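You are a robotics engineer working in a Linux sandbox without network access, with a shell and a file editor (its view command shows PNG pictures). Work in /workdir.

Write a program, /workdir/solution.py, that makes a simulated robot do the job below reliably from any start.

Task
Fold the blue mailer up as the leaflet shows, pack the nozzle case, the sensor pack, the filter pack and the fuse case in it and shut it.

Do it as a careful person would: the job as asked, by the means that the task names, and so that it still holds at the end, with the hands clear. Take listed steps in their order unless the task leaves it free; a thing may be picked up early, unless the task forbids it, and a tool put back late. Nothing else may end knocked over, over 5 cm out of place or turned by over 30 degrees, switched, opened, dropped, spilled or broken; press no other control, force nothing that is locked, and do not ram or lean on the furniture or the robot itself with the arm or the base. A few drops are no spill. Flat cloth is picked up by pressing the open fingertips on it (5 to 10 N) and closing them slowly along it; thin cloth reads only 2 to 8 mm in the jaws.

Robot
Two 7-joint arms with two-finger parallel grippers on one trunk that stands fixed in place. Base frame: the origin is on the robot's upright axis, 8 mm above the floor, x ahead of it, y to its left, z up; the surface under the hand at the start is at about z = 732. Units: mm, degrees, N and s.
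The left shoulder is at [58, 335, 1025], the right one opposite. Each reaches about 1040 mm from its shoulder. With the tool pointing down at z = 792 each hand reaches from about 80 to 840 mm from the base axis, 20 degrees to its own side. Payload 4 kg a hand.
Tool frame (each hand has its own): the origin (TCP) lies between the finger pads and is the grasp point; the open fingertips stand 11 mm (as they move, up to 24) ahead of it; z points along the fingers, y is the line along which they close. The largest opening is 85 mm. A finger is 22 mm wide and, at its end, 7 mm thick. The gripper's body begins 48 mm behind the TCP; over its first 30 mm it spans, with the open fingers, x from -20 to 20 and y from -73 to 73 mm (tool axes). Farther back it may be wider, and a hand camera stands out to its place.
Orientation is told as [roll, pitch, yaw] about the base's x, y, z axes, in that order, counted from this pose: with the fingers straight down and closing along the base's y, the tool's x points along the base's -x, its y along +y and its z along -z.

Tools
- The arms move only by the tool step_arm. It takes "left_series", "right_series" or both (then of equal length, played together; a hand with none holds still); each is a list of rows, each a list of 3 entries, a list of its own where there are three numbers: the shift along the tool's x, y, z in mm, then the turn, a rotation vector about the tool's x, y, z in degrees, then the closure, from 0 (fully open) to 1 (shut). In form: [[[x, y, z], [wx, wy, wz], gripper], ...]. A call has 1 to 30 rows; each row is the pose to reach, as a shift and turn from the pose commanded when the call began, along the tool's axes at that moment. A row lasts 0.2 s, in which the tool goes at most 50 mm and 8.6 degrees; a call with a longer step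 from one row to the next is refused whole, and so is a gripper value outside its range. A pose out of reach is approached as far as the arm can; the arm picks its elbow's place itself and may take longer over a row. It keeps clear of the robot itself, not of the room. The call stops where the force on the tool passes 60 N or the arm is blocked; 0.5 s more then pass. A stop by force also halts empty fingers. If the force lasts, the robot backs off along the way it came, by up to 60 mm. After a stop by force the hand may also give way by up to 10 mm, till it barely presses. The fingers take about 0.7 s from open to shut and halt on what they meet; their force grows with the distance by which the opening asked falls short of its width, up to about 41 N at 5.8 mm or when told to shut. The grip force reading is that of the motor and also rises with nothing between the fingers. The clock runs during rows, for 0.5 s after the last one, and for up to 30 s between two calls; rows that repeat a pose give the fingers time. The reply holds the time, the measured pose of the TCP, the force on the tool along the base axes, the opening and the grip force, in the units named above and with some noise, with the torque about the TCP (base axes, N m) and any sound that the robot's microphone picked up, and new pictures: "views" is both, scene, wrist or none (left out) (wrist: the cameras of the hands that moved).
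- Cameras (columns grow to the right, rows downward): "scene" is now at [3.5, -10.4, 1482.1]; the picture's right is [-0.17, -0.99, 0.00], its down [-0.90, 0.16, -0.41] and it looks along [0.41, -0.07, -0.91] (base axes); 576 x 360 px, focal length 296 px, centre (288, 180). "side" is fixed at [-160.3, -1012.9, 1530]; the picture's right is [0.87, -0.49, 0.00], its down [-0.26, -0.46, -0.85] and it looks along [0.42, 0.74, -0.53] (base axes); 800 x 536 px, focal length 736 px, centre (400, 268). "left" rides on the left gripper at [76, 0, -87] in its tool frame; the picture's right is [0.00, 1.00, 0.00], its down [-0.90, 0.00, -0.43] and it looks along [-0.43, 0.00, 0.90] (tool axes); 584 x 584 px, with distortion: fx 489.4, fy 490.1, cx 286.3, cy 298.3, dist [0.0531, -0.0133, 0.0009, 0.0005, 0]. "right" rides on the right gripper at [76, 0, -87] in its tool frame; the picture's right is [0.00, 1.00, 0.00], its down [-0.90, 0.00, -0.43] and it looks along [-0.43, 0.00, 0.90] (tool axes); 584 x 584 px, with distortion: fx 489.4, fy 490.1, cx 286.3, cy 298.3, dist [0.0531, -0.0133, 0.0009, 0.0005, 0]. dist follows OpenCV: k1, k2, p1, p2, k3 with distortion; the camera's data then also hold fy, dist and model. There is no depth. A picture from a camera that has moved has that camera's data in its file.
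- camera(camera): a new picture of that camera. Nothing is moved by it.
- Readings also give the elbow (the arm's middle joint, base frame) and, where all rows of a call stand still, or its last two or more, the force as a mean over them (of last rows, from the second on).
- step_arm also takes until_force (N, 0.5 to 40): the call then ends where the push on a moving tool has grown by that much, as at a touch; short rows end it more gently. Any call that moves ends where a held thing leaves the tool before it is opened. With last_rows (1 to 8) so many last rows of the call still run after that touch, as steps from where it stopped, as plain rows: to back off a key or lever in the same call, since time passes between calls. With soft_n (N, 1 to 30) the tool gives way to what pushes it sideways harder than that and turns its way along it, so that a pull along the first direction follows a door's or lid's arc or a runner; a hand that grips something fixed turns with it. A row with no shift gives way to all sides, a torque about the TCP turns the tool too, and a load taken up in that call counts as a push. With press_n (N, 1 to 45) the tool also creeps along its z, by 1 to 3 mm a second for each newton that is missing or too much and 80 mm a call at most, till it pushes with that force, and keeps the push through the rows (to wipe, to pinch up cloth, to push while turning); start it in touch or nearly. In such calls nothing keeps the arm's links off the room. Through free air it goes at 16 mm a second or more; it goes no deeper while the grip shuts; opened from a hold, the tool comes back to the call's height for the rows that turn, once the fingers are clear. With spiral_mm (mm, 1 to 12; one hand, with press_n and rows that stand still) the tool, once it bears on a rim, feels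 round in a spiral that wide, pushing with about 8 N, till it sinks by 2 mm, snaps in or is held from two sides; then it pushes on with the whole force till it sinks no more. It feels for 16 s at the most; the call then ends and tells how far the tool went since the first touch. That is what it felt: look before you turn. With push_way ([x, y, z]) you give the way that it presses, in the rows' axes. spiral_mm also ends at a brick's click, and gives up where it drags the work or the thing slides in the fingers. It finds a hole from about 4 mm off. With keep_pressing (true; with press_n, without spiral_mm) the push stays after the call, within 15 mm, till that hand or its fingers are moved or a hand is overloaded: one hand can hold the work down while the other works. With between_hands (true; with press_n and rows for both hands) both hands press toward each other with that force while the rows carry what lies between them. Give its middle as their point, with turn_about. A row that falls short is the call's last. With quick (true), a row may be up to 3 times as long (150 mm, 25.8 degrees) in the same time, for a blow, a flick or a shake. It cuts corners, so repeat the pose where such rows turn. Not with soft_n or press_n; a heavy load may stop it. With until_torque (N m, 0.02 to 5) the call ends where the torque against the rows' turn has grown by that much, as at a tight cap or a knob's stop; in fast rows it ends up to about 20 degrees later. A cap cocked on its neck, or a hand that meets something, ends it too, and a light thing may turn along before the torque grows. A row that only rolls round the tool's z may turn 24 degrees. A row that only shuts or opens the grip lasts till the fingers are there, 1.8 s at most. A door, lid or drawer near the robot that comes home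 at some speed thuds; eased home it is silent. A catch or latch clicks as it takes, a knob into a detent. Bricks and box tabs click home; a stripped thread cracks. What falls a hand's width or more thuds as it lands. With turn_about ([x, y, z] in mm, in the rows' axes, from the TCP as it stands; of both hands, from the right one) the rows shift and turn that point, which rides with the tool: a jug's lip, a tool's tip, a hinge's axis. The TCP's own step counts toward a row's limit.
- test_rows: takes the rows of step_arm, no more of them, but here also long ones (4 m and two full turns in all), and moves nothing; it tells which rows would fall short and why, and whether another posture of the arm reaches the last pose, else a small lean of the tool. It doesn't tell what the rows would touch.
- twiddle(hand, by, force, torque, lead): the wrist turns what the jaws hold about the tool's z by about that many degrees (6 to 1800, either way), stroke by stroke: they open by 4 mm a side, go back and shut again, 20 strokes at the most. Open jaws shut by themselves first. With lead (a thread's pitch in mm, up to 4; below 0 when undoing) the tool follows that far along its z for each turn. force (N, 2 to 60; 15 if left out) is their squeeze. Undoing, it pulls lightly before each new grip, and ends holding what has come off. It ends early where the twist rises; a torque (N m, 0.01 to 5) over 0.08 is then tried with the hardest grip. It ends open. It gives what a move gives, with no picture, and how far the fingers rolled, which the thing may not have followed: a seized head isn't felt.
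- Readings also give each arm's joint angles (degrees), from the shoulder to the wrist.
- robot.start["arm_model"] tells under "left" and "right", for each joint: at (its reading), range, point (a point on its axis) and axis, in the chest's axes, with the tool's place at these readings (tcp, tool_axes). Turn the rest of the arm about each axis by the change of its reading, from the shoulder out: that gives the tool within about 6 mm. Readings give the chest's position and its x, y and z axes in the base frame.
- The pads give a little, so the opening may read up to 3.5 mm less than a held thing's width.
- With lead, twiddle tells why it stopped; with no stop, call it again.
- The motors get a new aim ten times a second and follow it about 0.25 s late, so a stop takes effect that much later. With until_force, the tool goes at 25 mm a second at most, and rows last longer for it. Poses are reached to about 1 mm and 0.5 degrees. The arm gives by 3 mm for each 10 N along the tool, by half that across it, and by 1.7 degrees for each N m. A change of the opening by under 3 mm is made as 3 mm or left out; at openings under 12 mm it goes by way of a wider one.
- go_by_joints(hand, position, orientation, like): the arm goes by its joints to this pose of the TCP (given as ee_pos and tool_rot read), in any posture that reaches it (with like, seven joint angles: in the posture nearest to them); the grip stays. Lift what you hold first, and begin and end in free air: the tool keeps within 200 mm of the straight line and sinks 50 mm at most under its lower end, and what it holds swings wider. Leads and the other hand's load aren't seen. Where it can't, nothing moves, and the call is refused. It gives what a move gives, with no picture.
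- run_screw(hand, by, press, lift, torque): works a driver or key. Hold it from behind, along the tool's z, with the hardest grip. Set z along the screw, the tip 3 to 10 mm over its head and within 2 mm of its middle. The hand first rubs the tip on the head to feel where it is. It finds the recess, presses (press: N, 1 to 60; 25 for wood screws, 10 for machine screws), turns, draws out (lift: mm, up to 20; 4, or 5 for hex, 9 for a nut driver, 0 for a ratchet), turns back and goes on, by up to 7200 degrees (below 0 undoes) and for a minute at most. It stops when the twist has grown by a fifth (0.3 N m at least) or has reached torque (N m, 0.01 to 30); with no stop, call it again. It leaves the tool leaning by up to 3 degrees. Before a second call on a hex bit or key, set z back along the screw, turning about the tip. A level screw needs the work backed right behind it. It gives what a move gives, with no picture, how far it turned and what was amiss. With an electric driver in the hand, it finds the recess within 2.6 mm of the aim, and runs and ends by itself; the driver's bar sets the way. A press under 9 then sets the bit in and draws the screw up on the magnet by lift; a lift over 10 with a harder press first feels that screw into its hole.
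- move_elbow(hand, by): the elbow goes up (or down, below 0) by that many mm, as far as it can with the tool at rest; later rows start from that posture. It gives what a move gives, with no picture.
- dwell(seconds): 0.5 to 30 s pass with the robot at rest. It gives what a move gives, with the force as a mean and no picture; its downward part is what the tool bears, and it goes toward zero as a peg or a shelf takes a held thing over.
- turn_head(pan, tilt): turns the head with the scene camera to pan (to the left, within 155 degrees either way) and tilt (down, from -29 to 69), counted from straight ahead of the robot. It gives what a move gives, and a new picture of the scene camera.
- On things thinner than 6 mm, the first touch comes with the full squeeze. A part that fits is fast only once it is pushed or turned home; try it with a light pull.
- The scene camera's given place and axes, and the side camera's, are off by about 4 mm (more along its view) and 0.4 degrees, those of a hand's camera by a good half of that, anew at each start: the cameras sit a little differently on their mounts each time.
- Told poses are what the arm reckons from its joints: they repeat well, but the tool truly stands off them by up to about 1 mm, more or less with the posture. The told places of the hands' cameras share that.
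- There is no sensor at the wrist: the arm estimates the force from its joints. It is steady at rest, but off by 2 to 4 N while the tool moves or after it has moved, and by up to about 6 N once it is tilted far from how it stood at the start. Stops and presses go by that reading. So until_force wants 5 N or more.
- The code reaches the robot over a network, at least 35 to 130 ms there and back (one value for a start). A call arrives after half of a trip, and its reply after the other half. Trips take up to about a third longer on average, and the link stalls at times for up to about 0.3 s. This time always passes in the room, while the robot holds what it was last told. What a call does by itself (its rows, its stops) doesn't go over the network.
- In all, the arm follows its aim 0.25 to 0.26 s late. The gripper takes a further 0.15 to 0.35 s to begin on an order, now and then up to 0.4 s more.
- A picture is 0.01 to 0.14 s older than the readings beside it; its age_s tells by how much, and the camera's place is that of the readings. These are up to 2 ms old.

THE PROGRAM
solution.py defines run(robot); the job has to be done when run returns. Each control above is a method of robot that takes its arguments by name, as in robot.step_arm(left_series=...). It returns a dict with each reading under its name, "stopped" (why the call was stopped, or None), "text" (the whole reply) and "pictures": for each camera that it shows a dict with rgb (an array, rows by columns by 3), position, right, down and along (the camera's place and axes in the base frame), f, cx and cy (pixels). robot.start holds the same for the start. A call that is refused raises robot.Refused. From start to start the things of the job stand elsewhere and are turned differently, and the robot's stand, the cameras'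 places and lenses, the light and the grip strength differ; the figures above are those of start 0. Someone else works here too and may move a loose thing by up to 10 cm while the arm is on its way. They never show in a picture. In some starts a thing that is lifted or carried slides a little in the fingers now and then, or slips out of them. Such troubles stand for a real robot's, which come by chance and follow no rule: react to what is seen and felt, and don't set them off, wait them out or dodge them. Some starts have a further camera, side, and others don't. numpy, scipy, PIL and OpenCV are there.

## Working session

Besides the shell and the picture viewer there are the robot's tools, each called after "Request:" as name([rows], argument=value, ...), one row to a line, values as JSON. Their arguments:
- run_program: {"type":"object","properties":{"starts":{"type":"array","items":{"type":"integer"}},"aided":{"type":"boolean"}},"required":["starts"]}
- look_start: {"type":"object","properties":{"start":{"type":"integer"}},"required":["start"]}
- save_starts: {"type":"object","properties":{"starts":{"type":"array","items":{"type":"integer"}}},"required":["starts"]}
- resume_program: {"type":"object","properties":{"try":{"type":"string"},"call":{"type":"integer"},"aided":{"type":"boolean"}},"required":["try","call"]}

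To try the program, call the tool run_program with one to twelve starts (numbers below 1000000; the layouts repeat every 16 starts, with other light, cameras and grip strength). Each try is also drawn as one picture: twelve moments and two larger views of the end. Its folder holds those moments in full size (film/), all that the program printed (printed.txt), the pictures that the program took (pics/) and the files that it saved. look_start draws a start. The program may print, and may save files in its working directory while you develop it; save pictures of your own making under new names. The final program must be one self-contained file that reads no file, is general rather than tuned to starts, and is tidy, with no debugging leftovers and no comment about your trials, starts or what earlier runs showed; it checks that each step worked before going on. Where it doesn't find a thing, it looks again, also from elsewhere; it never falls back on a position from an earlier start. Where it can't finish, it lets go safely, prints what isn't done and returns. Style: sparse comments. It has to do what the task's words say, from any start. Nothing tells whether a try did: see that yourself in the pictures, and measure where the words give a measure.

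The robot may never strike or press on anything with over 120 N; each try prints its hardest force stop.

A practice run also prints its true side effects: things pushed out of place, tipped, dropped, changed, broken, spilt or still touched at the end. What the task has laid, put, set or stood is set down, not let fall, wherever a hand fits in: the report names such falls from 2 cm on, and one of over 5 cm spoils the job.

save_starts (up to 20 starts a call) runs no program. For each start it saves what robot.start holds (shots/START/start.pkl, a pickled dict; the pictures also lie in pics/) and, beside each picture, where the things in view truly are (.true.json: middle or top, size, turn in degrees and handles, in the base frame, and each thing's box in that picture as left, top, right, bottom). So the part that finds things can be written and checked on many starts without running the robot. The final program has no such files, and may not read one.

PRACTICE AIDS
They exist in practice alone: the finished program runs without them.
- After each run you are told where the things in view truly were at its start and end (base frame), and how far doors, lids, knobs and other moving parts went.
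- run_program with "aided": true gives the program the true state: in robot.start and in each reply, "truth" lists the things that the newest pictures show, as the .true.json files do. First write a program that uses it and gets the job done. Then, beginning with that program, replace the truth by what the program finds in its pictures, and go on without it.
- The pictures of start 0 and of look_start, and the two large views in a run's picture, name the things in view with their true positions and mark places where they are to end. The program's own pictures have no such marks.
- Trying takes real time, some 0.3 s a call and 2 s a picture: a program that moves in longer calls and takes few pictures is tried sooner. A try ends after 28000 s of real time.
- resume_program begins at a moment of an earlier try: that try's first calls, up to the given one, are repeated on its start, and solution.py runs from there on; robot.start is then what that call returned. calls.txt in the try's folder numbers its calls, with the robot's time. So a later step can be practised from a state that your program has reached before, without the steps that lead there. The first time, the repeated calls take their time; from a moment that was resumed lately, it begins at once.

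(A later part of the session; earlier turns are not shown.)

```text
truly, at the end (base frame, mm): blue mailer middle [436.0, 5.0, 743.0], turned -92.0 degrees; nozzle case middle [441.0, 64.0, 752.0], turned 178.0 degrees; blue mailer inside top [440.0, 5.0, 744.0], turned -92.0 degrees; sensor pack middle [436.0, -58.0, 753.0], turned -2.0 degrees; filter pack middle [461.0, 0.0, 752.0], turned -92.0 degrees; fuse case middle [417.0, 2.0, 752.0], turned -92.0 degrees; blue mailer left wall top middle [439.0, 100.0, 800.0], turned to 91.6 degrees (shut 90.0, open 0.0); blue mailer right wall top middle [432.0, -90.0, 800.0], turned to 92.7 degrees (shut 90.0, open 0.0); blue mailer left lid wing middle [440.0, 91.0, 777.0], turned to 92.2 degrees (shut 90.0, open 0.0); blue mailer left outer wall middle [439.0, 104.0, 772.0], turned to 89.5 degrees (shut 90.0, open 0.0); blue mailer right lid wing middle [433.0, -81.0, 777.0], turned to 93.1 degrees (shut 90.0, open 0.0); blue mailer right outer wall middle [432.0, -93.0, 772.0], turned to 89.5 degrees (shut 90.0, open 0.0); blue mailer left inner wall middle [439.0, 96.0, 772.0], turned to 87.7 degrees (shut 90.0, open 0.0); blue mailer left front ear middle [407.0, 101.0, 770.0], turned to 89.5 degrees (shut 90.0, open 0.0); blue mailer right inner wall middle [432.0, -86.0, 771.0], turned to 86.6 degrees (shut 90.0, open 0.0); blue mailer right front ear middle [400.0, -89.0, 770.0], turned to 89.5 degrees (shut 90.0, open 0.0)
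truly, parts that move: blue mailer left lid wing turns from 90 (shut) to 0 (open) degrees: 0 at the start, 0 to 162.1 on the way, 92.2 at the end; blue mailer tuck flap turns from 90 (shut) to 0 (open) degrees: -0 at the start, -0 to 94.9 on the way, 88.1 at the end; blue mailer lid turns from 90 (shut) to 0 (open) degrees: -0 at the start, -69.6 to 91.4 on the way, 91.4 at the end; blue mailer left back ear turns from 90 (shut) to 0 (open) degrees: 0 at the start, -69.1 to 160.1 on the way, 89.5 at the end; blue mailer back wall turns from 90 (shut) to 0 (open) degrees: -0 at the start, -0 to 158 on the way, 91 at the end; blue mailer right inner wall turns from 90 (shut) to 0 (open) degrees: 0 at the start, 0 to 106 on the way, 86.6 at the end; blue mailer right wall top turns from 90 (shut) to 0 (open) degrees: 0 at the start, 0 to 99 on the way, 92.7 at the end; blue mailer right front ear turns from 90 (shut) to 0 (open) degrees: -0 at the start, -24.6 to 160.2 on the way, 89.5 at the end
The mailer is folded, packed and shut.

start 114: the program ran to its end; ended at 715 s after 476 calls; force stops 0; side effects: none; picture: runs/091_start114/film.png
truly, at the start (base frame, mm): blue mailer middle [360.0, 19.0, 739.0], turned -87.0 degrees; nozzle case middle [252.0, 238.0, 746.0], turned 107.0 degrees; blue mailer inside top [364.0, 19.0, 741.0], turned -87.0 degrees; sensor pack middle [412.0, 265.0, 746.0], turned -176.0 degrees; filter pack middle [374.0, -448.0, 746.0], turned 138.0 degrees; fuse case middle [668.0, -231.0, 746.0], turned -166.0 degrees; blue mailer left lid wing middle [523.0, 136.0, 739.0], turned to 0.0 degrees (shut 90.0, open 0.0); blue mailer left back ear middle [437.0, 143.0, 739.0], turned to 0.0 degrees (shut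 90.0, open 0.0); blue mailer lid middle [528.0, 29.0, 739.0], turned to -0.0 degrees (shut 90.0, open 0.0); blue mailer tuck flap middle [608.0, 33.0, 739.0], turned to -0.0 degrees (shut 90.0, open 0.0); blue mailer back wall middle [445.0, 24.0, 739.0], turned to -0.0 degrees (shut 90.0, open 0.0); blue mailer left outer wall middle [353.0, 146.0, 739.0], turned to -0.0 degrees (shut 90.0, open 0.0); blue mailer left wall top middle [351.0, 177.0, 739.0], turned to 0.0 degrees (shut 90.0, open 0.0); blue mailer left inner wall middle [349.0, 209.0, 739.0], turned to 0.0 degrees (shut 90.0, open 0.0); blue mailer right lid wing middle [535.0, -79.0, 739.0], turned to 0.0 degrees (shut 90.0, open 0.0); blue mailer left front ear middle [269.0, 134.0, 739.0], turned to -0.0 degrees (shut 90.0, open 0.0)
truly, at the end (base frame, mm): blue mailer middle [434.0, 1.0, 739.0], turned -91.0 degrees; nozzle case middle [437.0, 59.0, 749.0], turned 0.0 degrees; blue mailer inside top [438.0, 1.0, 741.0], turned -91.0 degrees; sensor pack middle [434.0, -60.0, 749.0], turned -2.0 degrees; filter pack middle [460.0, -3.0, 749.0], turned -90.0 degrees; fuse case middle [416.0, -2.0, 749.0], turned -91.0 degrees; blue mailer left wall top middle [435.0, 96.0, 796.0], turned to 92.1 degrees (shut 90.0, open 0.0); blue mailer right wall top middle [433.0, -94.0, 796.0], turned to 93.3 degrees (shut 90.0, open 0.0); blue mailer left lid wing middle [436.0, 88.0, 773.0], turned to 91.2 degrees (shut 90.0, open 0.0); blue mailer right lid wing middle [434.0, -85.0, 773.0], turned to 91.5 degrees (shut 90.0, open 0.0); blue mailer left outer wall middle [435.0, 100.0, 768.0], turned to 89.5 degrees (shut 90.0, open 0.0); blue mailer right outer wall middle [433.0, -97.0, 768.0], turned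 to 89.5 degrees (shut 90.0, open 0.0); blue mailer left inner wall middle [435.0, 93.0, 768.0], turned to 87.1 degrees (shut 90.0, open 0.0); blue mailer right inner wall middle [433.0, -90.0, 768.0], turned to 86.0 degrees (shut 90.0, open 0.0); blue mailer left front ear middle [403.0, 97.0, 767.0], turned to 89.5 degrees (shut 90.0, open 0.0); blue mailer right front ear middle [402.0, -94.0, 767.0], turned to 89.5 degrees (shut 90.0, open 0.0)
truly, parts that move: blue mailer left lid wing turns from 90 (shut) to 0 (open) degrees: 0 at the start, 0 to 160.5 on the way, 91.2 at the end; blue mailer left back ear turns from 90 (shut) to 0 (open) degrees: 0 at the start, -58 to 160.3 on the way, 89.5 at the end; blue mailer lid turns from 90 (shut) to 0 (open) degrees: -0 at the start, -65.5 to 91.5 on the way, 91.5 at the end; blue mailer tuck flap turns from 90 (shut) to 0 (open) degrees: -0 at the start, -0 to 95.5 on the way, 88 at the end; blue mailer back wall turns from 90 (shut) to 0 (open) degrees: -0 at the start, -0 to 154.9 on the way, 90.9 at the end; blue mailer left outer wall turns from 90 (shut) to 0 (open) degrees: -0 at the start, -0 to 90.4 on the way, 89.5 at the end; blue mailer left wall top turns from 90 (shut) to 0 (open) degrees: 0 at the start, 0 to 98.9 on the way, 92.1 at the end; blue mailer left inner wall turns from 90 (shut) to 0 (open) degrees: 0 at the start, 0 to 104.7 on the way, 87.1 at the end
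The mailer is folded, packed and shut.

start 115: the program ran to its end; ended at 735 s after 465 calls; force stops 0; side effects: none; picture: runs/091_start115/film.png
truly, at the start (base frame, mm): blue mailer middle [442.0, 14.0, 738.0], turned -126.0 degrees; nozzle case middle [497.0, 453.0, 744.0], turned 24.0 degrees; blue mailer inside top [445.0, 11.0, 739.0], turned -126.0 degrees; sensor pack middle [363.0, 446.0, 745.0], turned 120.0 degrees; filter pack middle [439.0, -247.0, 744.0], turned 44.0 degrees; fuse case middle [536.0, -302.0, 744.0], turned -31.0 degrees; blue mailer left front ear middle [444.0, 160.0, 738.0], turned to -0.0 degrees (shut 90.0, open 0.0); blue mailer right back ear middle [441.0, -132.0, 738.0], turned to 0.0 degrees (shut 90.0, open 0.0); blue mailer left inner wall middle [553.0, 168.0, 738.0], turned to 0.0 degrees (shut 90.0, open 0.0); blue mailer back wall middle [511.0, -36.0, 738.0], turned to -0.0 degrees (shut 90.0, open 0.0); blue mailer left wall top middle [535.0, 143.0, 738.0], turned to 0.0 degrees (shut 90.0, open 0.0); blue mailer right outer wall middle [368.0, -90.0, 738.0], turned to -0.0 degrees (shut 90.0, open 0.0); blue mailer right wall top middle [350.0, -116.0, 738.0], turned to 0.0 degrees (shut 90.0, open 0.0); blue mailer right lid wing middle [517.0, -173.0, 738.0], turned to 0.0 degrees (shut 90.0, open 0.0); blue mailer left outer wall middle [516.0, 117.0, 738.0], turned to -0.0 degrees (shut 90.0, open 0.0); blue mailer lid middle [579.0, -84.0, 738.0], turned to -0.0 degrees (shut 90.0, open 0.0)
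truly, at the end (base frame, mm): blue mailer middle [452.0, -6.0, 738.0], turned -90.0 degrees; nozzle case middle [454.0, 52.0, 747.0], turned -179.0 degrees; blue mailer inside top [456.0, -6.0, 739.0], turned -90.0 degrees; sensor pack middle [454.0, -69.0, 748.0], turned -2.0 degrees; filter pack middle [477.0, -11.0, 747.0], turned 90.0 degrees; fuse case middle [434.0, -11.0, 747.0], turned 90.0 degrees; blue mailer left wall top middle [452.0, 89.0, 795.0], turned to 91.8 degrees (shut 90.0, open 0.0); blue mailer right wall top middle [452.0, -102.0, 795.0], turned to 92.7 degrees (shut 90.0, open 0.0); blue mailer left lid wing middle [453.0, 79.0, 772.0], turned to 93.4 degrees (shut 90.0, open 0.0); blue mailer left outer wall middle [452.0, 92.0, 766.0], turned to 89.5 degrees (shut 90.0, open 0.0); blue mailer right lid wing middle [453.0, -92.0, 772.0], turned to 95.1 degrees (shut 90.0, open 0.0); blue mailer right outer wall middle [452.0, -105.0, 766.0], turned to 89.5 degrees (shut 90.0, open 0.0); blue mailer left inner wall middle [452.0, 85.0, 766.0], turned to 87.5 degrees (shut 90.0, open 0.0); blue mailer left front ear middle [420.0, 89.0, 765.0], turned to 89.5 degrees (shut 90.0, open 0.0); blue mailer right inner wall middle [452.0, -98.0, 766.0], turned to 86.6 degrees (shut 90.0, open 0.0); blue mailer right front ear middle [420.0, -102.0, 765.0], turned to 89.5 degrees (shut 90.0, open 0.0)
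truly, parts that move: blue mailer left front ear turns from 90 (shut) to 0 (open) degrees: -0 at the start, -24.7 to 160.9 on the way, 89.5 at the end; blue mailer right back ear turns from 90 (shut) to 0 (open) degrees: 0 at the start, -46.5 to 158.5 on the way, 89.5 at the end; blue mailer left inner wall turns from 90 (shut) to 0 (open) degrees: 0 at the start, 0 to 104.7 on the way, 87.5 at the end; blue mailer back wall turns from 90 (shut) to 0 (open) degrees: -0 at the start, -0 to 151.7 on the way, 90.9 at the end; blue mailer left wall top turns from 90 (shut) to 0 (open) degrees: 0 at the start, 0 to 96.9 on the way, 91.8 at the end; blue mailer right outer wall turns from 90 (shut) to 0 (open) degrees: -0 at the start, -0 to 90.5 on the way, 89.5 at the end; blue mailer right wall top turns from 90 (shut) to 0 (open) degrees: 0 at the start, 0 to 99 on the way, 92.7 at the end; blue mailer right lid wing turns from 90 (shut) to 0 (open) degrees: 0 at the start, 0 to 166.4 on the way, 95.1 at the end
The mailer is folded, packed and shut.

start 116: the program ran to its end; ended at 733 s after 487 calls; force stops 0; side effects: none; picture: runs/091_start116/film.png
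truly, at the start (base frame, mm): blue mailer middle [511.0, 222.0, 735.0], turned -174.0 degrees; nozzle case middle [335.0, 392.0, 742.0], turned 86.0 degrees; blue mailer inside top [512.0, 218.0, 737.0], turned -174.0 degrees; sensor pack middle [400.0, 384.0, 742.0], turned -79.0 degrees; filter pack middle [336.0, 89.0, 742.0], turned -86.0 degrees; fuse case middle [372.0, -98.0, 742.0], turned 74.0 degrees; blue mailer right lid wing middle [423.0, 41.0, 735.0], turned to 0.0 degrees (shut 90.0, open 0.0); blue mailer right back ear middle [402.0, 125.0, 735.0], turned to 0.0 degrees (shut 90.0, open 0.0); blue mailer lid middle [530.0, 54.0, 735.0], turned to -0.0 degrees (shut 90.0, open 0.0); blue mailer tuck flap middle [539.0, -25.0, 735.0], turned to -0.0 degrees (shut 90.0, open 0.0); blue mailer back wall middle [521.0, 137.0, 735.0], turned to -0.0 degrees (shut 90.0, open 0.0); blue mailer right wall top middle [353.0, 204.0, 735.0], turned to 0.0 degrees (shut 90.0, open 0.0); blue mailer right outer wall middle [385.0, 208.0, 735.0], turned to -0.0 degrees (shut 90.0, open 0.0); blue mailer right inner wall middle [322.0, 201.0, 735.0], turned to 0.0 degrees (shut 90.0, open 0.0); blue mailer front wall middle [502.0, 306.0, 735.0], turned to 0.0 degrees (shut 90.0, open 0.0); blue mailer right front ear middle [383.0, 292.0, 735.0], turned to -0.0 degrees (shut 90.0, open 0.0)
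truly, at the end (base frame, mm): blue mailer middle [447.0, -9.0, 735.0], turned -90.0 degrees; nozzle case middle [449.0, 49.0, 745.0], turned 0.0 degrees; blue mailer inside top [451.0, -9.0, 737.0], turned -90.0 degrees; sensor pack middle [448.0, -72.0, 745.0], turned 179.0 degrees; filter pack middle [472.0, -14.0, 745.0], turned 90.0 degrees; fuse case middle [430.0, -13.0, 745.0], turned -90.0 degrees; blue mailer right wall top middle [447.0, -104.0, 792.0], turned to 93.1 degrees (shut 90.0, open 0.0); blue mailer left wall top middle [447.0, 86.0, 792.0], turned to 91.8 degrees (shut 90.0, open 0.0); blue mailer right lid wing middle [447.0, -94.0, 769.0], turned to 94.6 degrees (shut 90.0, open 0.0); blue mailer left lid wing middle [448.0, 77.0, 769.0], turned to 93.1 degrees (shut 90.0, open 0.0); blue mailer right outer wall middle [447.0, -108.0, 764.0], turned to 89.5 degrees (shut 90.0, open 0.0); blue mailer left outer wall middle [447.0, 89.0, 764.0], turned to 89.5 degrees (shut 90.0, open 0.0); blue mailer right inner wall middle [447.0, -101.0, 764.0], turned to 86.2 degrees (shut 90.0, open 0.0); blue mailer left inner wall middle [447.0, 82.0, 764.0], turned to 87.5 degrees (shut 90.0, open 0.0); blue mailer right front ear middle [415.0, -104.0, 763.0], turned to 89.5 degrees (shut 90.0, open 0.0); blue mailer left front ear middle [415.0, 86.0, 763.0], turned to 89.5 degrees (shut 90.0, open 0.0)
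truly, parts that move: blue mailer right lid wing turns from 90 (shut) to 0 (open) degrees: 0 at the start, 0 to 165.8 on the way, 94.6 at the end; blue mailer right back ear turns from 90 (shut) to 0 (open) degrees: 0 at the start, -61.3 to 158.7 on the way, 89.5 at the end; blue mailer lid turns from 90 (shut) to 0 (open) degrees: -0 at the start, -67 to 91.5 on the way, 91.5 at the end; blue mailer tuck flap turns from 90 (shut) to 0 (open) degrees: -0 at the start, -0 to 95.7 on the way, 88 at the end; blue mailer back wall turns from 90 (shut) to 0 (open) degrees: -0 at the start, -0 to 155.9 on the way, 90.9 at the end; blue mailer right wall top turns from 90 (shut) to 0 (open) degrees: 0 at the start, 0 to 99.1 on the way, 93.1 at the end; blue mailer right outer wall turns from 90 (shut) to 0 (open) degrees: -0 at the start, -0 to 90.4 on the way, 89.5 at the end; blue mailer right inner wall turns from 90 (shut) to 0 (open) degrees: 0 at the start, 0 to 103 on the way, 86.2 at the end
The mailer is folded, packed and shut.

start 117: the program ran to its end; ended at 706 s after 472 calls; force stops 0; side effects: none; picture: runs/091_start117/film.png
truly, at the start (base frame, mm): blue mailer middle [493.0, -25.0, 734.0], turned -164.0 degrees; nozzle case middle [458.0, 253.0, 741.0], turned -128.0 degrees; blue mailer inside top [494.0, -29.0, 736.0], turned -164.0 degrees; sensor pack middle [649.0, 223.0, 741.0], turned -52.0 degrees; filter pack middle [301.0, -286.0, 741.0], turned 159.0 degrees; fuse case middle [507.0, -384.0, 741.0], turned -22.0 degrees; blue mailer left front ear middle [586.0, 88.0, 734.0], turned to -0.0 degrees (shut 90.0, open 0.0); blue mailer front wall middle [470.0, 57.0, 734.0], turned to 0.0 degrees (shut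 90.0, open 0.0); blue mailer left outer wall middle [615.0, 9.0, 734.0], turned to -0.0 degrees (shut 90.0, open 0.0); blue mailer left wall top middle [646.0, 18.0, 734.0], turned to 0.0 degrees (shut 90.0, open 0.0); blue mailer lid middle [538.0, -187.0, 734.0], turned to -0.0 degrees (shut 90.0, open 0.0); blue mailer right lid wing middle [434.0, -217.0, 734.0], turned to 0.0 degrees (shut 90.0, open 0.0); blue mailer left inner wall middle [676.0, 26.0, 734.0], turned to 0.0 degrees (shut 90.0, open 0.0); blue mailer tuck flap middle [560.0, -264.0, 734.0], turned to -0.0 degrees (shut 90.0, open 0.0); blue mailer right front ear middle [355.0, 23.0, 734.0], turned to -0.0 degrees (shut 90.0, open 0.0); blue mailer back wall middle [516.0, -107.0, 734.0], turned to -0.0 degrees (shut 90.0, open 0.0)
truly, at the end (base frame, mm): blue mailer middle [431.0, -6.0, 734.0], turned -89.0 degrees; nozzle case middle [434.0, 53.0, 744.0], turned -179.0 degrees; blue mailer inside top [435.0, -6.0, 736.0], turned -89.0 degrees; sensor pack middle [433.0, -68.0, 744.0], turned 180.0 degrees; filter pack middle [457.0, -10.0, 744.0], turned -89.0 degrees; fuse case middle [414.0, -10.0, 744.0], turned 91.0 degrees; blue mailer left wall top middle [430.0, 89.0, 791.0], turned to 91.3 degrees (shut 90.0, open 0.0); blue mailer right wall top middle [432.0, -101.0, 791.0], turned to 92.8 degrees (shut 90.0, open 0.0); blue mailer left lid wing middle [431.0, 81.0, 768.0], turned to 91.1 degrees (shut 90.0, open 0.0); blue mailer right lid wing middle [432.0, -92.0, 768.0], turned to 93.4 degrees (shut 90.0, open 0.0); blue mailer left outer wall middle [430.0, 93.0, 763.0], turned to 89.5 degrees (shut 90.0, open 0.0); blue mailer right outer wall middle [432.0, -104.0,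 763.0], turned to 89.5 degrees (shut 90.0, open 0.0); blue mailer left inner wall middle [430.0, 85.0, 763.0], turned to 88.0 degrees (shut 90.0, open 0.0); blue mailer right inner wall middle [432.0, -97.0, 763.0], turned to 86.5 degrees (shut 90.0, open 0.0); blue mailer left front ear middle [398.0, 89.0, 762.0], turned to 89.5 degrees (shut 90.0, open 0.0); blue mailer right front ear middle [400.0, -101.0, 762.0], turned to 89.5 degrees (shut 90.0, open 0.0)
truly, parts that move: blue mailer left front ear turns from 90 (shut) to 0 (open) degrees: -0 at the start, -20.9 to 158.1 on the way, 89.5 at the end; blue mailer front wall turns from 90 (shut) to 0 (open) degrees: 0 at the start, 0 to 143.9 on the way, 89.4 at the end; blue mailer left outer wall turns from 90 (shut) to 0 (open) degrees: -0 at the start, -0 to 90.5 on the way, 89.5 at the end; blue mailer left wall top turns from 90 (shut) to 0 (open) degrees: 0 at the start, 0 to 98.9 on the way, 91.3 at the end; blue mailer lid turns from 90 (shut) to 0 (open) degrees: -0 at the start, -69.1 to 91.5 on the way, 91.5 at the end; blue mailer right lid wing turns from 90 (shut) to 0 (open) degrees: 0 at the start, 0 to 164.5 on the way, 93.4 at the end; blue mailer left inner wall turns from 90 (shut) to 0 (open) degrees: 0 at the start, 0 to 109.8 on the way, 88 at the end; blue mailer tuck flap turns from 90 (shut) to 0 (open) degrees: -0 at the start, -0 to 95.5 on the way, 88 at the end
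The mailer is folded, packed and shut.

start 121: the program ran to its end; ended at 750 s after 473 calls; force stops 0; side effects: none; picture: runs/091_start121/film.png
truly, at the start (base frame, mm): blue mailer middle [543.0, 7.0, 732.0], turned -54.0 degrees; nozzle case middle [592.0, 297.0, 739.0], turned 178.0 degrees; blue mailer inside top [546.0, 10.0, 734.0], turned -54.0 degrees; sensor pack middle [718.0, 265.0, 739.0], turned 85.0 degrees; filter pack middle [754.0, -191.0, 739.0], turned 102.0 degrees; fuse case middle [621.0, -326.0, 739.0], turned -72.0 degrees; blue mailer left inner wall middle [431.0, 161.0, 732.0], turned to 0.0 degrees (shut 90.0, open 0.0); blue mailer left back ear middle [540.0, 154.0, 732.0], turned to 0.0 degrees (shut 90.0, open 0.0); blue mailer left wall top middle [449.0, 136.0, 732.0], turned to 0.0 degrees (shut 90.0, open 0.0); blue mailer left outer wall middle [468.0, 110.0, 732.0], turned to -0.0 degrees (shut 90.0, open 0.0); blue mailer left lid wing middle [616.0, 194.0, 732.0], turned to 0.0 degrees (shut 90.0, open 0.0); blue mailer right front ear middle [546.0, -139.0, 732.0], turned to -0.0 degrees (shut 90.0, open 0.0); blue mailer right wall top middle [637.0, -121.0, 732.0], turned to 0.0 degrees (shut 90.0, open 0.0); blue mailer right outer wall middle [618.0, -95.0, 732.0], turned to -0.0 degrees (shut 90.0, open 0.0); blue mailer right inner wall middle [655.0, -146.0, 732.0], turned to 0.0 degrees (shut 90.0, open 0.0); blue mailer front wall middle [475.0, -43.0, 732.0], turned to 0.0 degrees (shut 90.0, open 0.0)
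truly, at the end (base frame, mm): blue mailer middle [458.0, -1.0, 732.0], turned -91.0 degrees; nozzle case middle [461.0, 58.0, 742.0], turned -1.0 degrees; blue mailer inside top [462.0, -1.0, 734.0], turned -91.0 degrees; sensor pack middle [459.0, -64.0, 742.0], turned -1.0 degrees; filter pack middle [483.0, -5.0, 742.0], turned -91.0 degrees; fuse case middle [441.0, -5.0, 742.0], turned 89.0 degrees; blue mailer left wall top middle [460.0, 94.0, 789.0], turned to 91.3 degrees (shut 90.0, open 0.0); blue mailer right wall top middle [457.0, -96.0, 789.0], turned to 93.2 degrees (shut 90.0, open 0.0); blue mailer left lid wing middle [460.0, 85.0, 766.0], turned to 90.8 degrees (shut 90.0, open 0.0); blue mailer right lid wing middle [458.0, -87.0, 766.0], turned to 93.9 degrees (shut 90.0, open 0.0); blue mailer left outer wall middle [460.0, 97.0, 761.0], turned to 89.5 degrees (shut 90.0, open 0.0); blue mailer right outer wall middle [457.0, -100.0, 761.0], turned to 89.5 degrees (shut 90.0, open 0.0); blue mailer left inner wall middle [460.0, 90.0, 761.0], turned to 87.9 degrees (shut 90.0, open 0.0); blue mailer right inner wall middle [457.0, -93.0, 761.0], turned to 86.0 degrees (shut 90.0, open 0.0); blue mailer left front ear middle [428.0, 94.0, 760.0], turned to 89.6 degrees (shut 90.0, open 0.0); blue mailer right front ear middle [425.0, -96.0, 760.0], turned to 89.5 degrees (shut 90.0, open 0.0)
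truly, parts that move: blue mailer left inner wall turns from 90 (shut) to 0 (open) degrees: 0 at the start, 0 to 105.2 on the way, 87.9 at the end; blue mailer left back ear turns from 90 (shut) to 0 (open) degrees: 0 at the start, -42.7 to 159.1 on the way, 89.5 at the end; blue mailer left wall top turns from 90 (shut) to 0 (open) degrees: 0 at the start, 0 to 98.9 on the way, 91.3 at the end; blue mailer left outer wall turns from 90 (shut) to 0 (open) degrees: -0 at the start, -0.1 to 90.5 on the way, 89.5 at the end; blue mailer left lid wing turns from 90 (shut) to 0 (open) degrees: 0 at the start, 0 to 159.4 on the way, 90.8 at the end; blue mailer right front ear turns from 90 (shut) to 0 (open) degrees: -0 at the start, -20.6 to 163 on the way, 89.5 at the end; blue mailer right wall top turns from 90 (shut) to 0 (open) degrees: 0 at the start, 0 to 99.2 on the way, 93.2 at the end; blue mailer right outer wall turns from 90 (shut) to 0 (open) degrees: -0 at the start, -0 to 90.4 on the way, 89.5 at the end
The mailer is folded, packed and shut.

start 123: the program ran to its end; ended at 772 s after 516 calls; force stops 0; side effects: none; picture: runs/091_start123/film.png
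truly, at the start (base frame, mm): blue mailer middle [450.0, -12.0, 733.0], turned -85.0 degrees; nozzle case middle [554.0, 310.0, 740.0], turned 117.0 degrees; blue mailer inside top [454.0, -12.0, 735.0], turned -85.0 degrees; sensor pack middle [669.0, 152.0, 740.0], turned 82.0 degrees; filter pack middle [373.0, -278.0, 740.0], turned 125.0 degrees; fuse case middle [466.0, -384.0, 740.0], turned 49.0 degrees; blue mailer left inner wall middle [433.0, 177.0, 733.0], turned to 0.0 degrees (shut 90.0, open 0.0); blue mailer left wall top middle [436.0, 146.0, 733.0], turned to 0.0 degrees (shut 90.0, open 0.0); blue mailer left back ear middle [522.0, 114.0, 733.0], turned to 0.0 degrees (shut 90.0, open 0.0); blue mailer left outer wall middle [438.0, 114.0, 733.0], turned to -0.0 degrees (shut 90.0, open 0.0); blue mailer right inner wall middle [466.0, -202.0, 733.0], turned to 0.0 degrees (shut 90.0, open 0.0); blue mailer left lid wing middle [609.0, 110.0, 733.0], turned to 0.0 degrees (shut 90.0, open 0.0); blue mailer right wall top middle [464.0, -171.0, 733.0], turned to 0.0 degrees (shut 90.0, open 0.0); blue mailer right outer wall middle [461.0, -139.0, 733.0], turned to -0.0 degrees (shut 90.0, open 0.0); blue mailer left front ear middle [356.0, 100.0, 733.0], turned to -0.0 degrees (shut 90.0, open 0.0); blue mailer right back ear middle [544.0, -124.0, 733.0], turned to 0.0 degrees (shut 90.0, open 0.0)
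truly, at the end (base frame, mm): blue mailer middle [453.0, -1.0, 733.0], turned -88.0 degrees; nozzle case middle [456.0, 58.0, 743.0], turned 4.0 degrees; blue mailer inside top [457.0, -1.0, 735.0], turned -88.0 degrees; sensor pack middle [458.0, -61.0, 743.0], turned 1.0 degrees; filter pack middle [478.0, -2.0, 743.0], turned -88.0 degrees; fuse case middle [436.0, -4.0, 743.0], turned -88.0 degrees; blue mailer right wall top middle [457.0, -96.0, 790.0], turned to 92.6 degrees (shut 90.0, open 0.0); blue mailer left wall top middle [450.0, 94.0, 790.0], turned to 91.5 degrees (shut 90.0, open 0.0); blue mailer right lid wing middle [457.0, -85.0, 767.0], turned to 96.2 degrees (shut 90.0, open 0.0); blue mailer right outer wall middle [457.0, -99.0, 762.0], turned to 89.5 degrees (shut 90.0, open 0.0); blue mailer left lid wing middle [451.0, 83.0, 767.0], turned to 97.9 degrees (shut 90.0, open 0.0); blue mailer right inner wall middle [457.0, -92.0, 762.0], turned to 86.6 degrees (shut 90.0, open 0.0); blue mailer right front ear middle [425.0, -97.0, 761.0], turned to 89.5 degrees (shut 90.0, open 0.0); blue mailer left outer wall middle [450.0, 98.0, 762.0], turned to 89.5 degrees (shut 90.0, open 0.0); blue mailer left inner wall middle [450.0, 91.0, 762.0], turned to 87.8 degrees (shut 90.0, open 0.0); blue mailer left front ear middle [418.0, 93.0, 761.0], turned to 89.5 degrees (shut 90.0, open 0.0)
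truly, parts that move: blue mailer left inner wall turns from 90 (shut) to 0 (open) degrees: 0 at the start, 0 to 102.7 on the way, 87.8 at the end; blue mailer left wall top turns from 90 (shut) to 0 (open) degrees: 0 at the start, 0 to 98.9 on the way, 91.5 at the end; blue mailer left back ear turns from 90 (shut) to 0 (open) degrees: 0 at the start, -59.2 to 158.6 on the way, 89.5 at the end; blue mailer left outer wall turns from 90 (shut) to 0 (open) degrees: -0 at the start, -0 to 90.4 on the way, 89.5 at the end; blue mailer right inner wall turns from 90 (shut) to 0 (open) degrees: 0 at the start, 0 to 110.1 on the way, 86.6 at the end; blue mailer left lid wing turns from 90 (shut) to 0 (open) degrees: 0 at the start, 0 to 167.9 on the way, 97.9 at the end; blue mailer right wall top turns from 90 (shut) to 0 (open) degrees: 0 at the start, 0 to 99.1 on the way, 92.6 at the end; blue mailer right outer wall turns from 90 (shut) to 0 (open) degrees: -0 at the start, -0 to 90.5 on the way, 89.5 at the end
The mailer is folded, packed and shut.
```

```bash
cd /workdir && ls runs/091_start108 runs/091_start108/film; ls runs/091_start108/pics | tail -6; cat mont.py; fs=""; for d in runs/091_start*; do fs="$fs $(ls $d/pics/*right*.png | tail -1)"; done; python3 mont.py v/end091.png 4 400 $fs
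```

```text
runs/091_start108:
calls.txt
film
film.png
pics
printed.txt
solution.py

runs/091_start108/film:
00_0s.png
01_111s.png
02_260s.png
03_369s.png
04_527s.png
05_576s.png
06_613s.png
07_659s.png
08_713s.png
09_734s.png
10_741s.png
11_774s.png
530_scene.json
530_scene.png
531_left.json
531_left.png
532_right.json
532_right.png
import sys,cv2,numpy as np
def mont(ims,out,cols=4,size=440):
    ims=[cv2.imread(i) if isinstance(i,str) else i for i in ims]
    T=[]
    for im in ims:
        s=size/max(im.shape[:2]); im=cv2.resize(im,None,fx=s,fy=s,interpolation=cv2.INTER_AREA if s<1 else cv2.INTER_CUBIC)
        T.append(im)
    H=max(t.shape[0] for t in T)
    T=[cv2.copyMakeBorder(t,0,H-t.shape[0],0,size-t.shape[1],cv2.BORDER_CONSTANT) for t in T]
    while len(T)%cols: T.append(T[0]*0)
    cv2.imwrite(out,np.vstack([np.hstack(T[i:i+cols]) for i in range(0,len(T),cols)]))
if __name__=='__main__':
    mont(sys.argv[4:],sys.argv[1],int(sys.argv[2]),int(sys.argv[3]))
```

View /workdir/v/end091.png

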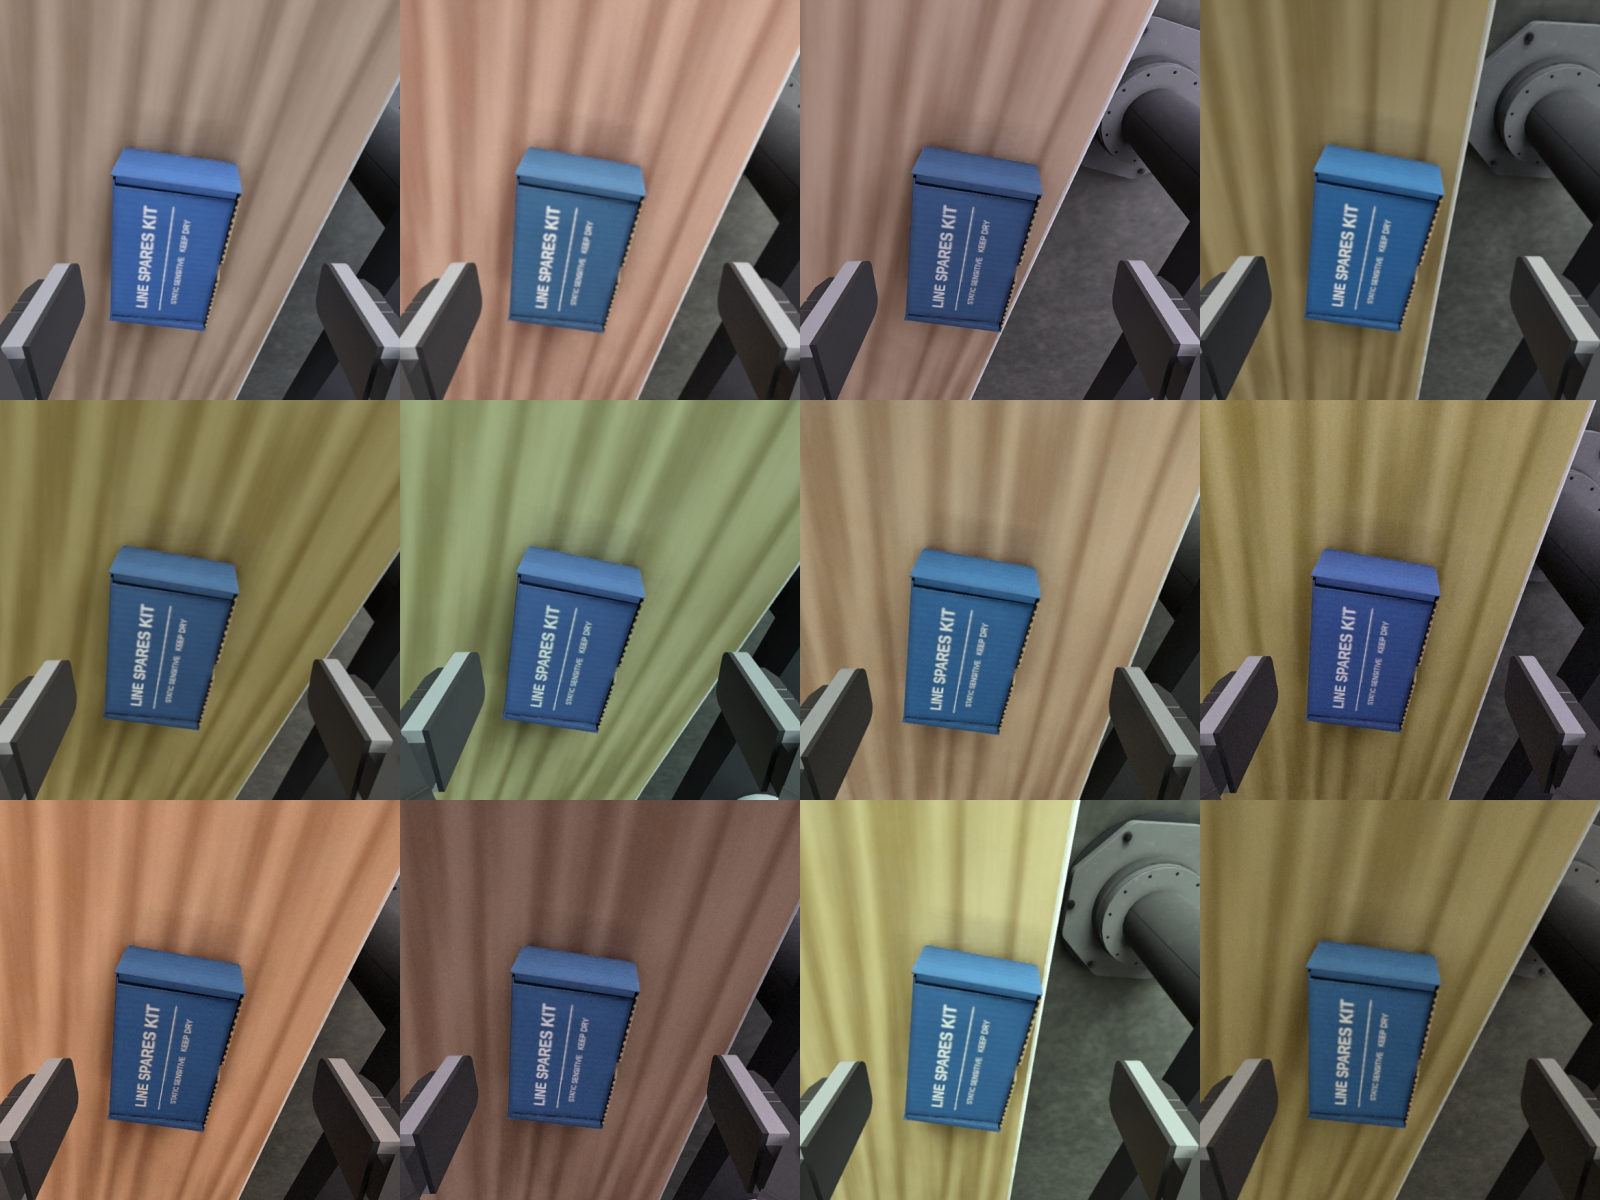

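Request:
run_program(starts=[118,119,120,122,40006,40007,40008,40010,70001,70009,70012,70014])

```text
start 118: the program ran to its end; ended at 784 s after 496 calls; force stops 0; side effects: none; picture: runs/092_start118/film.png
truly, at the start (base frame, mm): blue mailer middle [467.0, -77.0, 749.0], turned -80.0 degrees; nozzle case middle [408.0, 214.0, 755.0], turned 73.0 degrees; blue mailer inside top [471.0, -76.0, 750.0], turned -80.0 degrees; sensor pack middle [508.0, 181.0, 756.0], turned 95.0 degrees; filter pack middle [337.0, -460.0, 755.0], turned -88.0 degrees; fuse case middle [543.0, -375.0, 755.0], turned -143.0 degrees; blue mailer left wall top middle [440.0, 80.0, 749.0], turned to 0.0 degrees (shut 90.0, open 0.0); blue mailer left outer wall middle [445.0, 48.0, 749.0], turned to -0.0 degrees (shut 90.0, open 0.0); blue mailer left inner wall middle [434.0, 111.0, 749.0], turned to 0.0 degrees (shut 90.0, open 0.0); blue mailer left back ear middle [529.0, 56.0, 749.0], turned to 0.0 degrees (shut 90.0, open 0.0); blue mailer right inner wall middle [501.0, -264.0, 749.0], turned to 0.0 degrees (shut 90.0, open 0.0); blue mailer left front ear middle [364.0, 27.0, 749.0], turned to -0.0 degrees (shut 90.0, open 0.0); blue mailer right wall top middle [495.0, -233.0, 749.0], turned to 0.0 degrees (shut 90.0, open 0.0); blue mailer right outer wall middle [490.0, -202.0, 749.0], turned to -0.0 degrees (shut 90.0, open 0.0); blue mailer left lid wing middle [615.0, 59.0, 749.0], turned to 0.0 degrees (shut 90.0, open 0.0); blue mailer back wall middle [551.0, -62.0, 749.0], turned to -0.0 degrees (shut 90.0, open 0.0)
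truly, at the end (base frame, mm): blue mailer middle [443.0, -3.0, 749.0], turned -89.0 degrees; nozzle case middle [444.0, 56.0, 758.0], turned 2.0 degrees; blue mailer inside top [447.0, -3.0, 750.0], turned -89.0 degrees; sensor pack middle [447.0, -65.0, 759.0], turned -2.0 degrees; filter pack middle [467.0, -7.0, 758.0], turned 91.0 degrees; fuse case middle [424.0, -6.0, 758.0], turned -89.0 degrees; blue mailer right wall top middle [445.0, -98.0, 806.0], turned to 92.5 degrees (shut 90.0, open 0.0); blue mailer left wall top middle [442.0, 93.0, 806.0], turned to 91.3 degrees (shut 90.0, open 0.0); blue mailer right lid wing middle [445.0, -89.0, 783.0], turned to 91.6 degrees (shut 90.0, open 0.0); blue mailer right outer wall middle [445.0, -101.0, 778.0], turned to 89.5 degrees (shut 90.0, open 0.0); blue mailer left lid wing middle [443.0, 83.0, 783.0], turned to 93.3 degrees (shut 90.0, open 0.0); blue mailer right inner wall middle [445.0, -94.0, 778.0], turned to 86.7 degrees (shut 90.0, open 0.0); blue mailer right front ear middle [413.0, -98.0, 776.0], turned to 89.5 degrees (shut 90.0, open 0.0); blue mailer left outer wall middle [442.0, 96.0, 778.0], turned to 89.5 degrees (shut 90.0, open 0.0); blue mailer left inner wall middle [442.0, 89.0, 778.0], turned to 88.0 degrees (shut 90.0, open 0.0); blue mailer left front ear middle [410.0, 92.0, 776.0], turned to 89.5 degrees (shut 90.0, open 0.0)
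truly, parts that move: blue mailer left wall top turns from 90 (shut) to 0 (open) degrees: 0 at the start, 0 to 96.3 on the way, 91.3 at the end; blue mailer left outer wall turns from 90 (shut) to 0 (open) degrees: -0 at the start, -0 to 90.5 on the way, 89.5 at the end; blue mailer left inner wall turns from 90 (shut) to 0 (open) degrees: 0 at the start, 0 to 109.1 on the way, 88 at the end; blue mailer left back ear turns from 90 (shut) to 0 (open) degrees: 0 at the start, -58.2 to 158.9 on the way, 89.5 at the end; blue mailer right inner wall turns from 90 (shut) to 0 (open) degrees: 0 at the start, 0 to 109.4 on the way, 86.7 at the end; blue mailer left front ear turns from 90 (shut) to 0 (open) degrees: -0 at the start, -23.8 to 161.2 on the way, 89.5 at the end; blue mailer right wall top turns from 90 (shut) to 0 (open) degrees: 0 at the start, 0 to 98.6 on the way, 92.5 at the end; blue mailer right outer wall turns from 90 (shut) to 0 (open) degrees: -0 at the start, -0 to 90.5 on the way, 89.5 at the end
The mailer is folded, packed and shut.

start 119: the program ran to its end; ended at 726 s after 473 calls; force stops 0; side effects: none; picture: runs/092_start119/film.png
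truly, at the start (base frame, mm): blue mailer middle [430.0, -36.0, 740.0], turned -120.0 degrees; nozzle case middle [390.0, 212.0, 746.0], turned 78.0 degrees; blue mailer inside top [434.0, -38.0, 741.0], turned -120.0 degrees; sensor pack middle [555.0, 188.0, 747.0], turned -166.0 degrees; filter pack middle [361.0, -426.0, 746.0], turned 179.0 degrees; fuse case middle [363.0, -313.0, 746.0], turned -44.0 degrees; blue mailer left inner wall middle [526.0, 128.0, 740.0], turned to 0.0 degrees (shut 90.0, open 0.0); blue mailer left wall top middle [510.0, 101.0, 740.0], turned to 0.0 degrees (shut 90.0, open 0.0); blue mailer left outer wall middle [494.0, 74.0, 740.0], turned to -0.0 degrees (shut 90.0, open 0.0); blue mailer left back ear middle [563.0, 26.0, 740.0], turned to 0.0 degrees (shut 90.0, open 0.0); blue mailer left front ear middle [418.0, 110.0, 740.0], turned to -0.0 degrees (shut 90.0, open 0.0); blue mailer left lid wing middle [631.0, -28.0, 740.0], turned to 0.0 degrees (shut 90.0, open 0.0); blue mailer back wall middle [504.0, -79.0, 740.0], turned to -0.0 degrees (shut 90.0, open 0.0); blue mailer front wall middle [357.0, 7.0, 740.0], turned to 0.0 degrees (shut 90.0, open 0.0); blue mailer lid middle [576.0, -121.0, 740.0], turned to -0.0 degrees (shut 90.0, open 0.0); blue mailer right lid wing middle [523.0, -214.0, 740.0], turned to 0.0 degrees (shut 90.0, open 0.0)
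truly, at the end (base frame, mm): blue mailer middle [437.0, 3.0, 740.0], turned -88.0 degrees; nozzle case middle [437.0, 61.0, 749.0], turned 3.0 degrees; blue mailer inside top [441.0, 3.0, 741.0], turned -88.0 degrees; sensor pack middle [439.0, -60.0, 750.0], turned -1.0 degrees; filter pack middle [462.0, -1.0, 749.0], turned -88.0 degrees; fuse case middle [419.0, -2.0, 749.0], turned 92.0 degrees; blue mailer left wall top middle [435.0, 98.0, 797.0], turned to 91.3 degrees (shut 90.0, open 0.0); blue mailer right wall top middle [440.0, -92.0, 796.0], turned to 92.6 degrees (shut 90.0, open 0.0); blue mailer left lid wing middle [435.0, 89.0, 773.0], turned to 93.7 degrees (shut 90.0, open 0.0); blue mailer left outer wall middle [434.0, 101.0, 768.0], turned to 89.5 degrees (shut 90.0, open 0.0); blue mailer right lid wing middle [440.0, -83.0, 773.0], turned to 92.1 degrees (shut 90.0, open 0.0); blue mailer right outer wall middle [440.0, -96.0, 768.0], turned to 89.5 degrees (shut 90.0, open 0.0); blue mailer left inner wall middle [435.0, 94.0, 768.0], turned to 87.9 degrees (shut 90.0, open 0.0); blue mailer right inner wall middle [440.0, -88.0, 768.0], turned to 86.7 degrees (shut 90.0, open 0.0); blue mailer left front ear middle [403.0, 97.0, 767.0], turned to 89.5 degrees (shut 90.0, open 0.0); blue mailer right front ear middle [408.0, -93.0, 767.0], turned to 89.5 degrees (shut 90.0, open 0.0)
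truly, parts that move: blue mailer left inner wall turns from 90 (shut) to 0 (open) degrees: 0 at the start, 0 to 109.6 on the way, 87.9 at the end; blue mailer left wall top turns from 90 (shut) to 0 (open) degrees: 0 at the start, 0 to 98.8 on the way, 91.3 at the end; blue mailer left outer wall turns from 90 (shut) to 0 (open) degrees: -0 at the start, -0 to 90.4 on the way, 89.5 at the end; blue mailer left back ear turns from 90 (shut) to 0 (open) degrees: 0 at the start, -76.3 to 161.3 on the way, 89.5 at the end; blue mailer left front ear turns from 90 (shut) to 0 (open) degrees: -0 at the start, -25.1 to 158.4 on the way, 89.5 at the end; blue mailer left lid wing turns from 90 (shut) to 0 (open) degrees: 0 at the start, 0 to 164.3 on the way, 93.7 at the end; blue mailer back wall turns from 90 (shut) to 0 (open) degrees: -0 at the start, -0 to 158.2 on the way, 90.9 at the end; blue mailer front wall turns from 90 (shut) to 0 (open) degrees: 0 at the start, 0 to 145.4 on the way, 89.4 at the end
The mailer is folded, packed and shut.

start 120: the program ran to its end; ended at 818 s after 527 calls; force stops 0; side effects: none; picture: runs/092_start120/film.png
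truly, at the start (base frame, mm): blue mailer middle [613.0, -194.0, 745.0], turned 84.0 degrees; nozzle case middle [374.0, 267.0, 751.0], turned -135.0 degrees; blue mailer inside top [609.0, -193.0, 746.0], turned 84.0 degrees; sensor pack middle [479.0, 301.0, 752.0], turned 118.0 degrees; filter pack middle [330.0, -300.0, 751.0], turned -45.0 degrees; fuse case middle [393.0, -434.0, 751.0], turned 176.0 degrees; blue mailer left lid wing middle [433.0, -282.0, 745.0], turned to 0.0 degrees (shut 90.0, open 0.0); blue mailer left back ear middle [516.0, -303.0, 745.0], turned to 0.0 degrees (shut 90.0, open 0.0); blue mailer lid middle [445.0, -175.0, 745.0], turned to -0.0 degrees (shut 90.0, open 0.0); blue mailer back wall middle [528.0, -184.0, 745.0], turned to -0.0 degrees (shut 90.0, open 0.0); blue mailer left outer wall middle [599.0, -320.0, 745.0], turned to -0.0 degrees (shut 90.0, open 0.0); blue mailer left wall top middle [595.0, -351.0, 745.0], turned to 0.0 degrees (shut 90.0, open 0.0); blue mailer tuck flap middle [366.0, -166.0, 745.0], turned to -0.0 degrees (shut 90.0, open 0.0); blue mailer left inner wall middle [592.0, -383.0, 745.0], turned to 0.0 degrees (shut 90.0, open 0.0); blue mailer right lid wing middle [456.0, -68.0, 745.0], turned to 0.0 degrees (shut 90.0, open 0.0); blue mailer left front ear middle [683.0, -322.0, 745.0], turned to -0.0 degrees (shut 90.0, open 0.0)
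truly, at the end (base frame, mm): blue mailer middle [456.0, 4.0, 745.0], turned -92.0 degrees; nozzle case middle [461.0, 63.0, 754.0], turned 178.0 degrees; blue mailer inside top [460.0, 4.0, 746.0], turned -92.0 degrees; sensor pack middle [456.0, -58.0, 755.0], turned -2.0 degrees; filter pack middle [480.0, 0.0, 754.0], turned 88.0 degrees; fuse case middle [438.0, 1.0, 754.0], turned -92.0 degrees; blue mailer left wall top middle [459.0, 99.0, 802.0], turned to 91.4 degrees (shut 90.0, open 0.0); blue mailer right wall top middle [453.0, -91.0, 802.0], turned to 93.0 degrees (shut 90.0, open 0.0); blue mailer left lid wing middle [459.0, 90.0, 779.0], turned to 91.7 degrees (shut 90.0, open 0.0); blue mailer left outer wall middle [459.0, 103.0, 774.0], turned to 89.5 degrees (shut 90.0, open 0.0); blue mailer right lid wing middle [453.0, -81.0, 779.0], turned to 94.2 degrees (shut 90.0, open 0.0); blue mailer left inner wall middle [459.0, 95.0, 774.0], turned to 87.9 degrees (shut 90.0, open 0.0); blue mailer left front ear middle [427.0, 100.0, 772.0], turned to 89.5 degrees (shut 90.0, open 0.0); blue mailer right outer wall middle [453.0, -94.0, 774.0], turned to 89.5 degrees (shut 90.0, open 0.0); blue mailer right inner wall middle [453.0, -87.0, 774.0], turned to 86.3 degrees (shut 90.0, open 0.0); blue mailer right front ear middle [421.0, -90.0, 772.0], turned to 89.5 degrees (shut 90.0, open 0.0)
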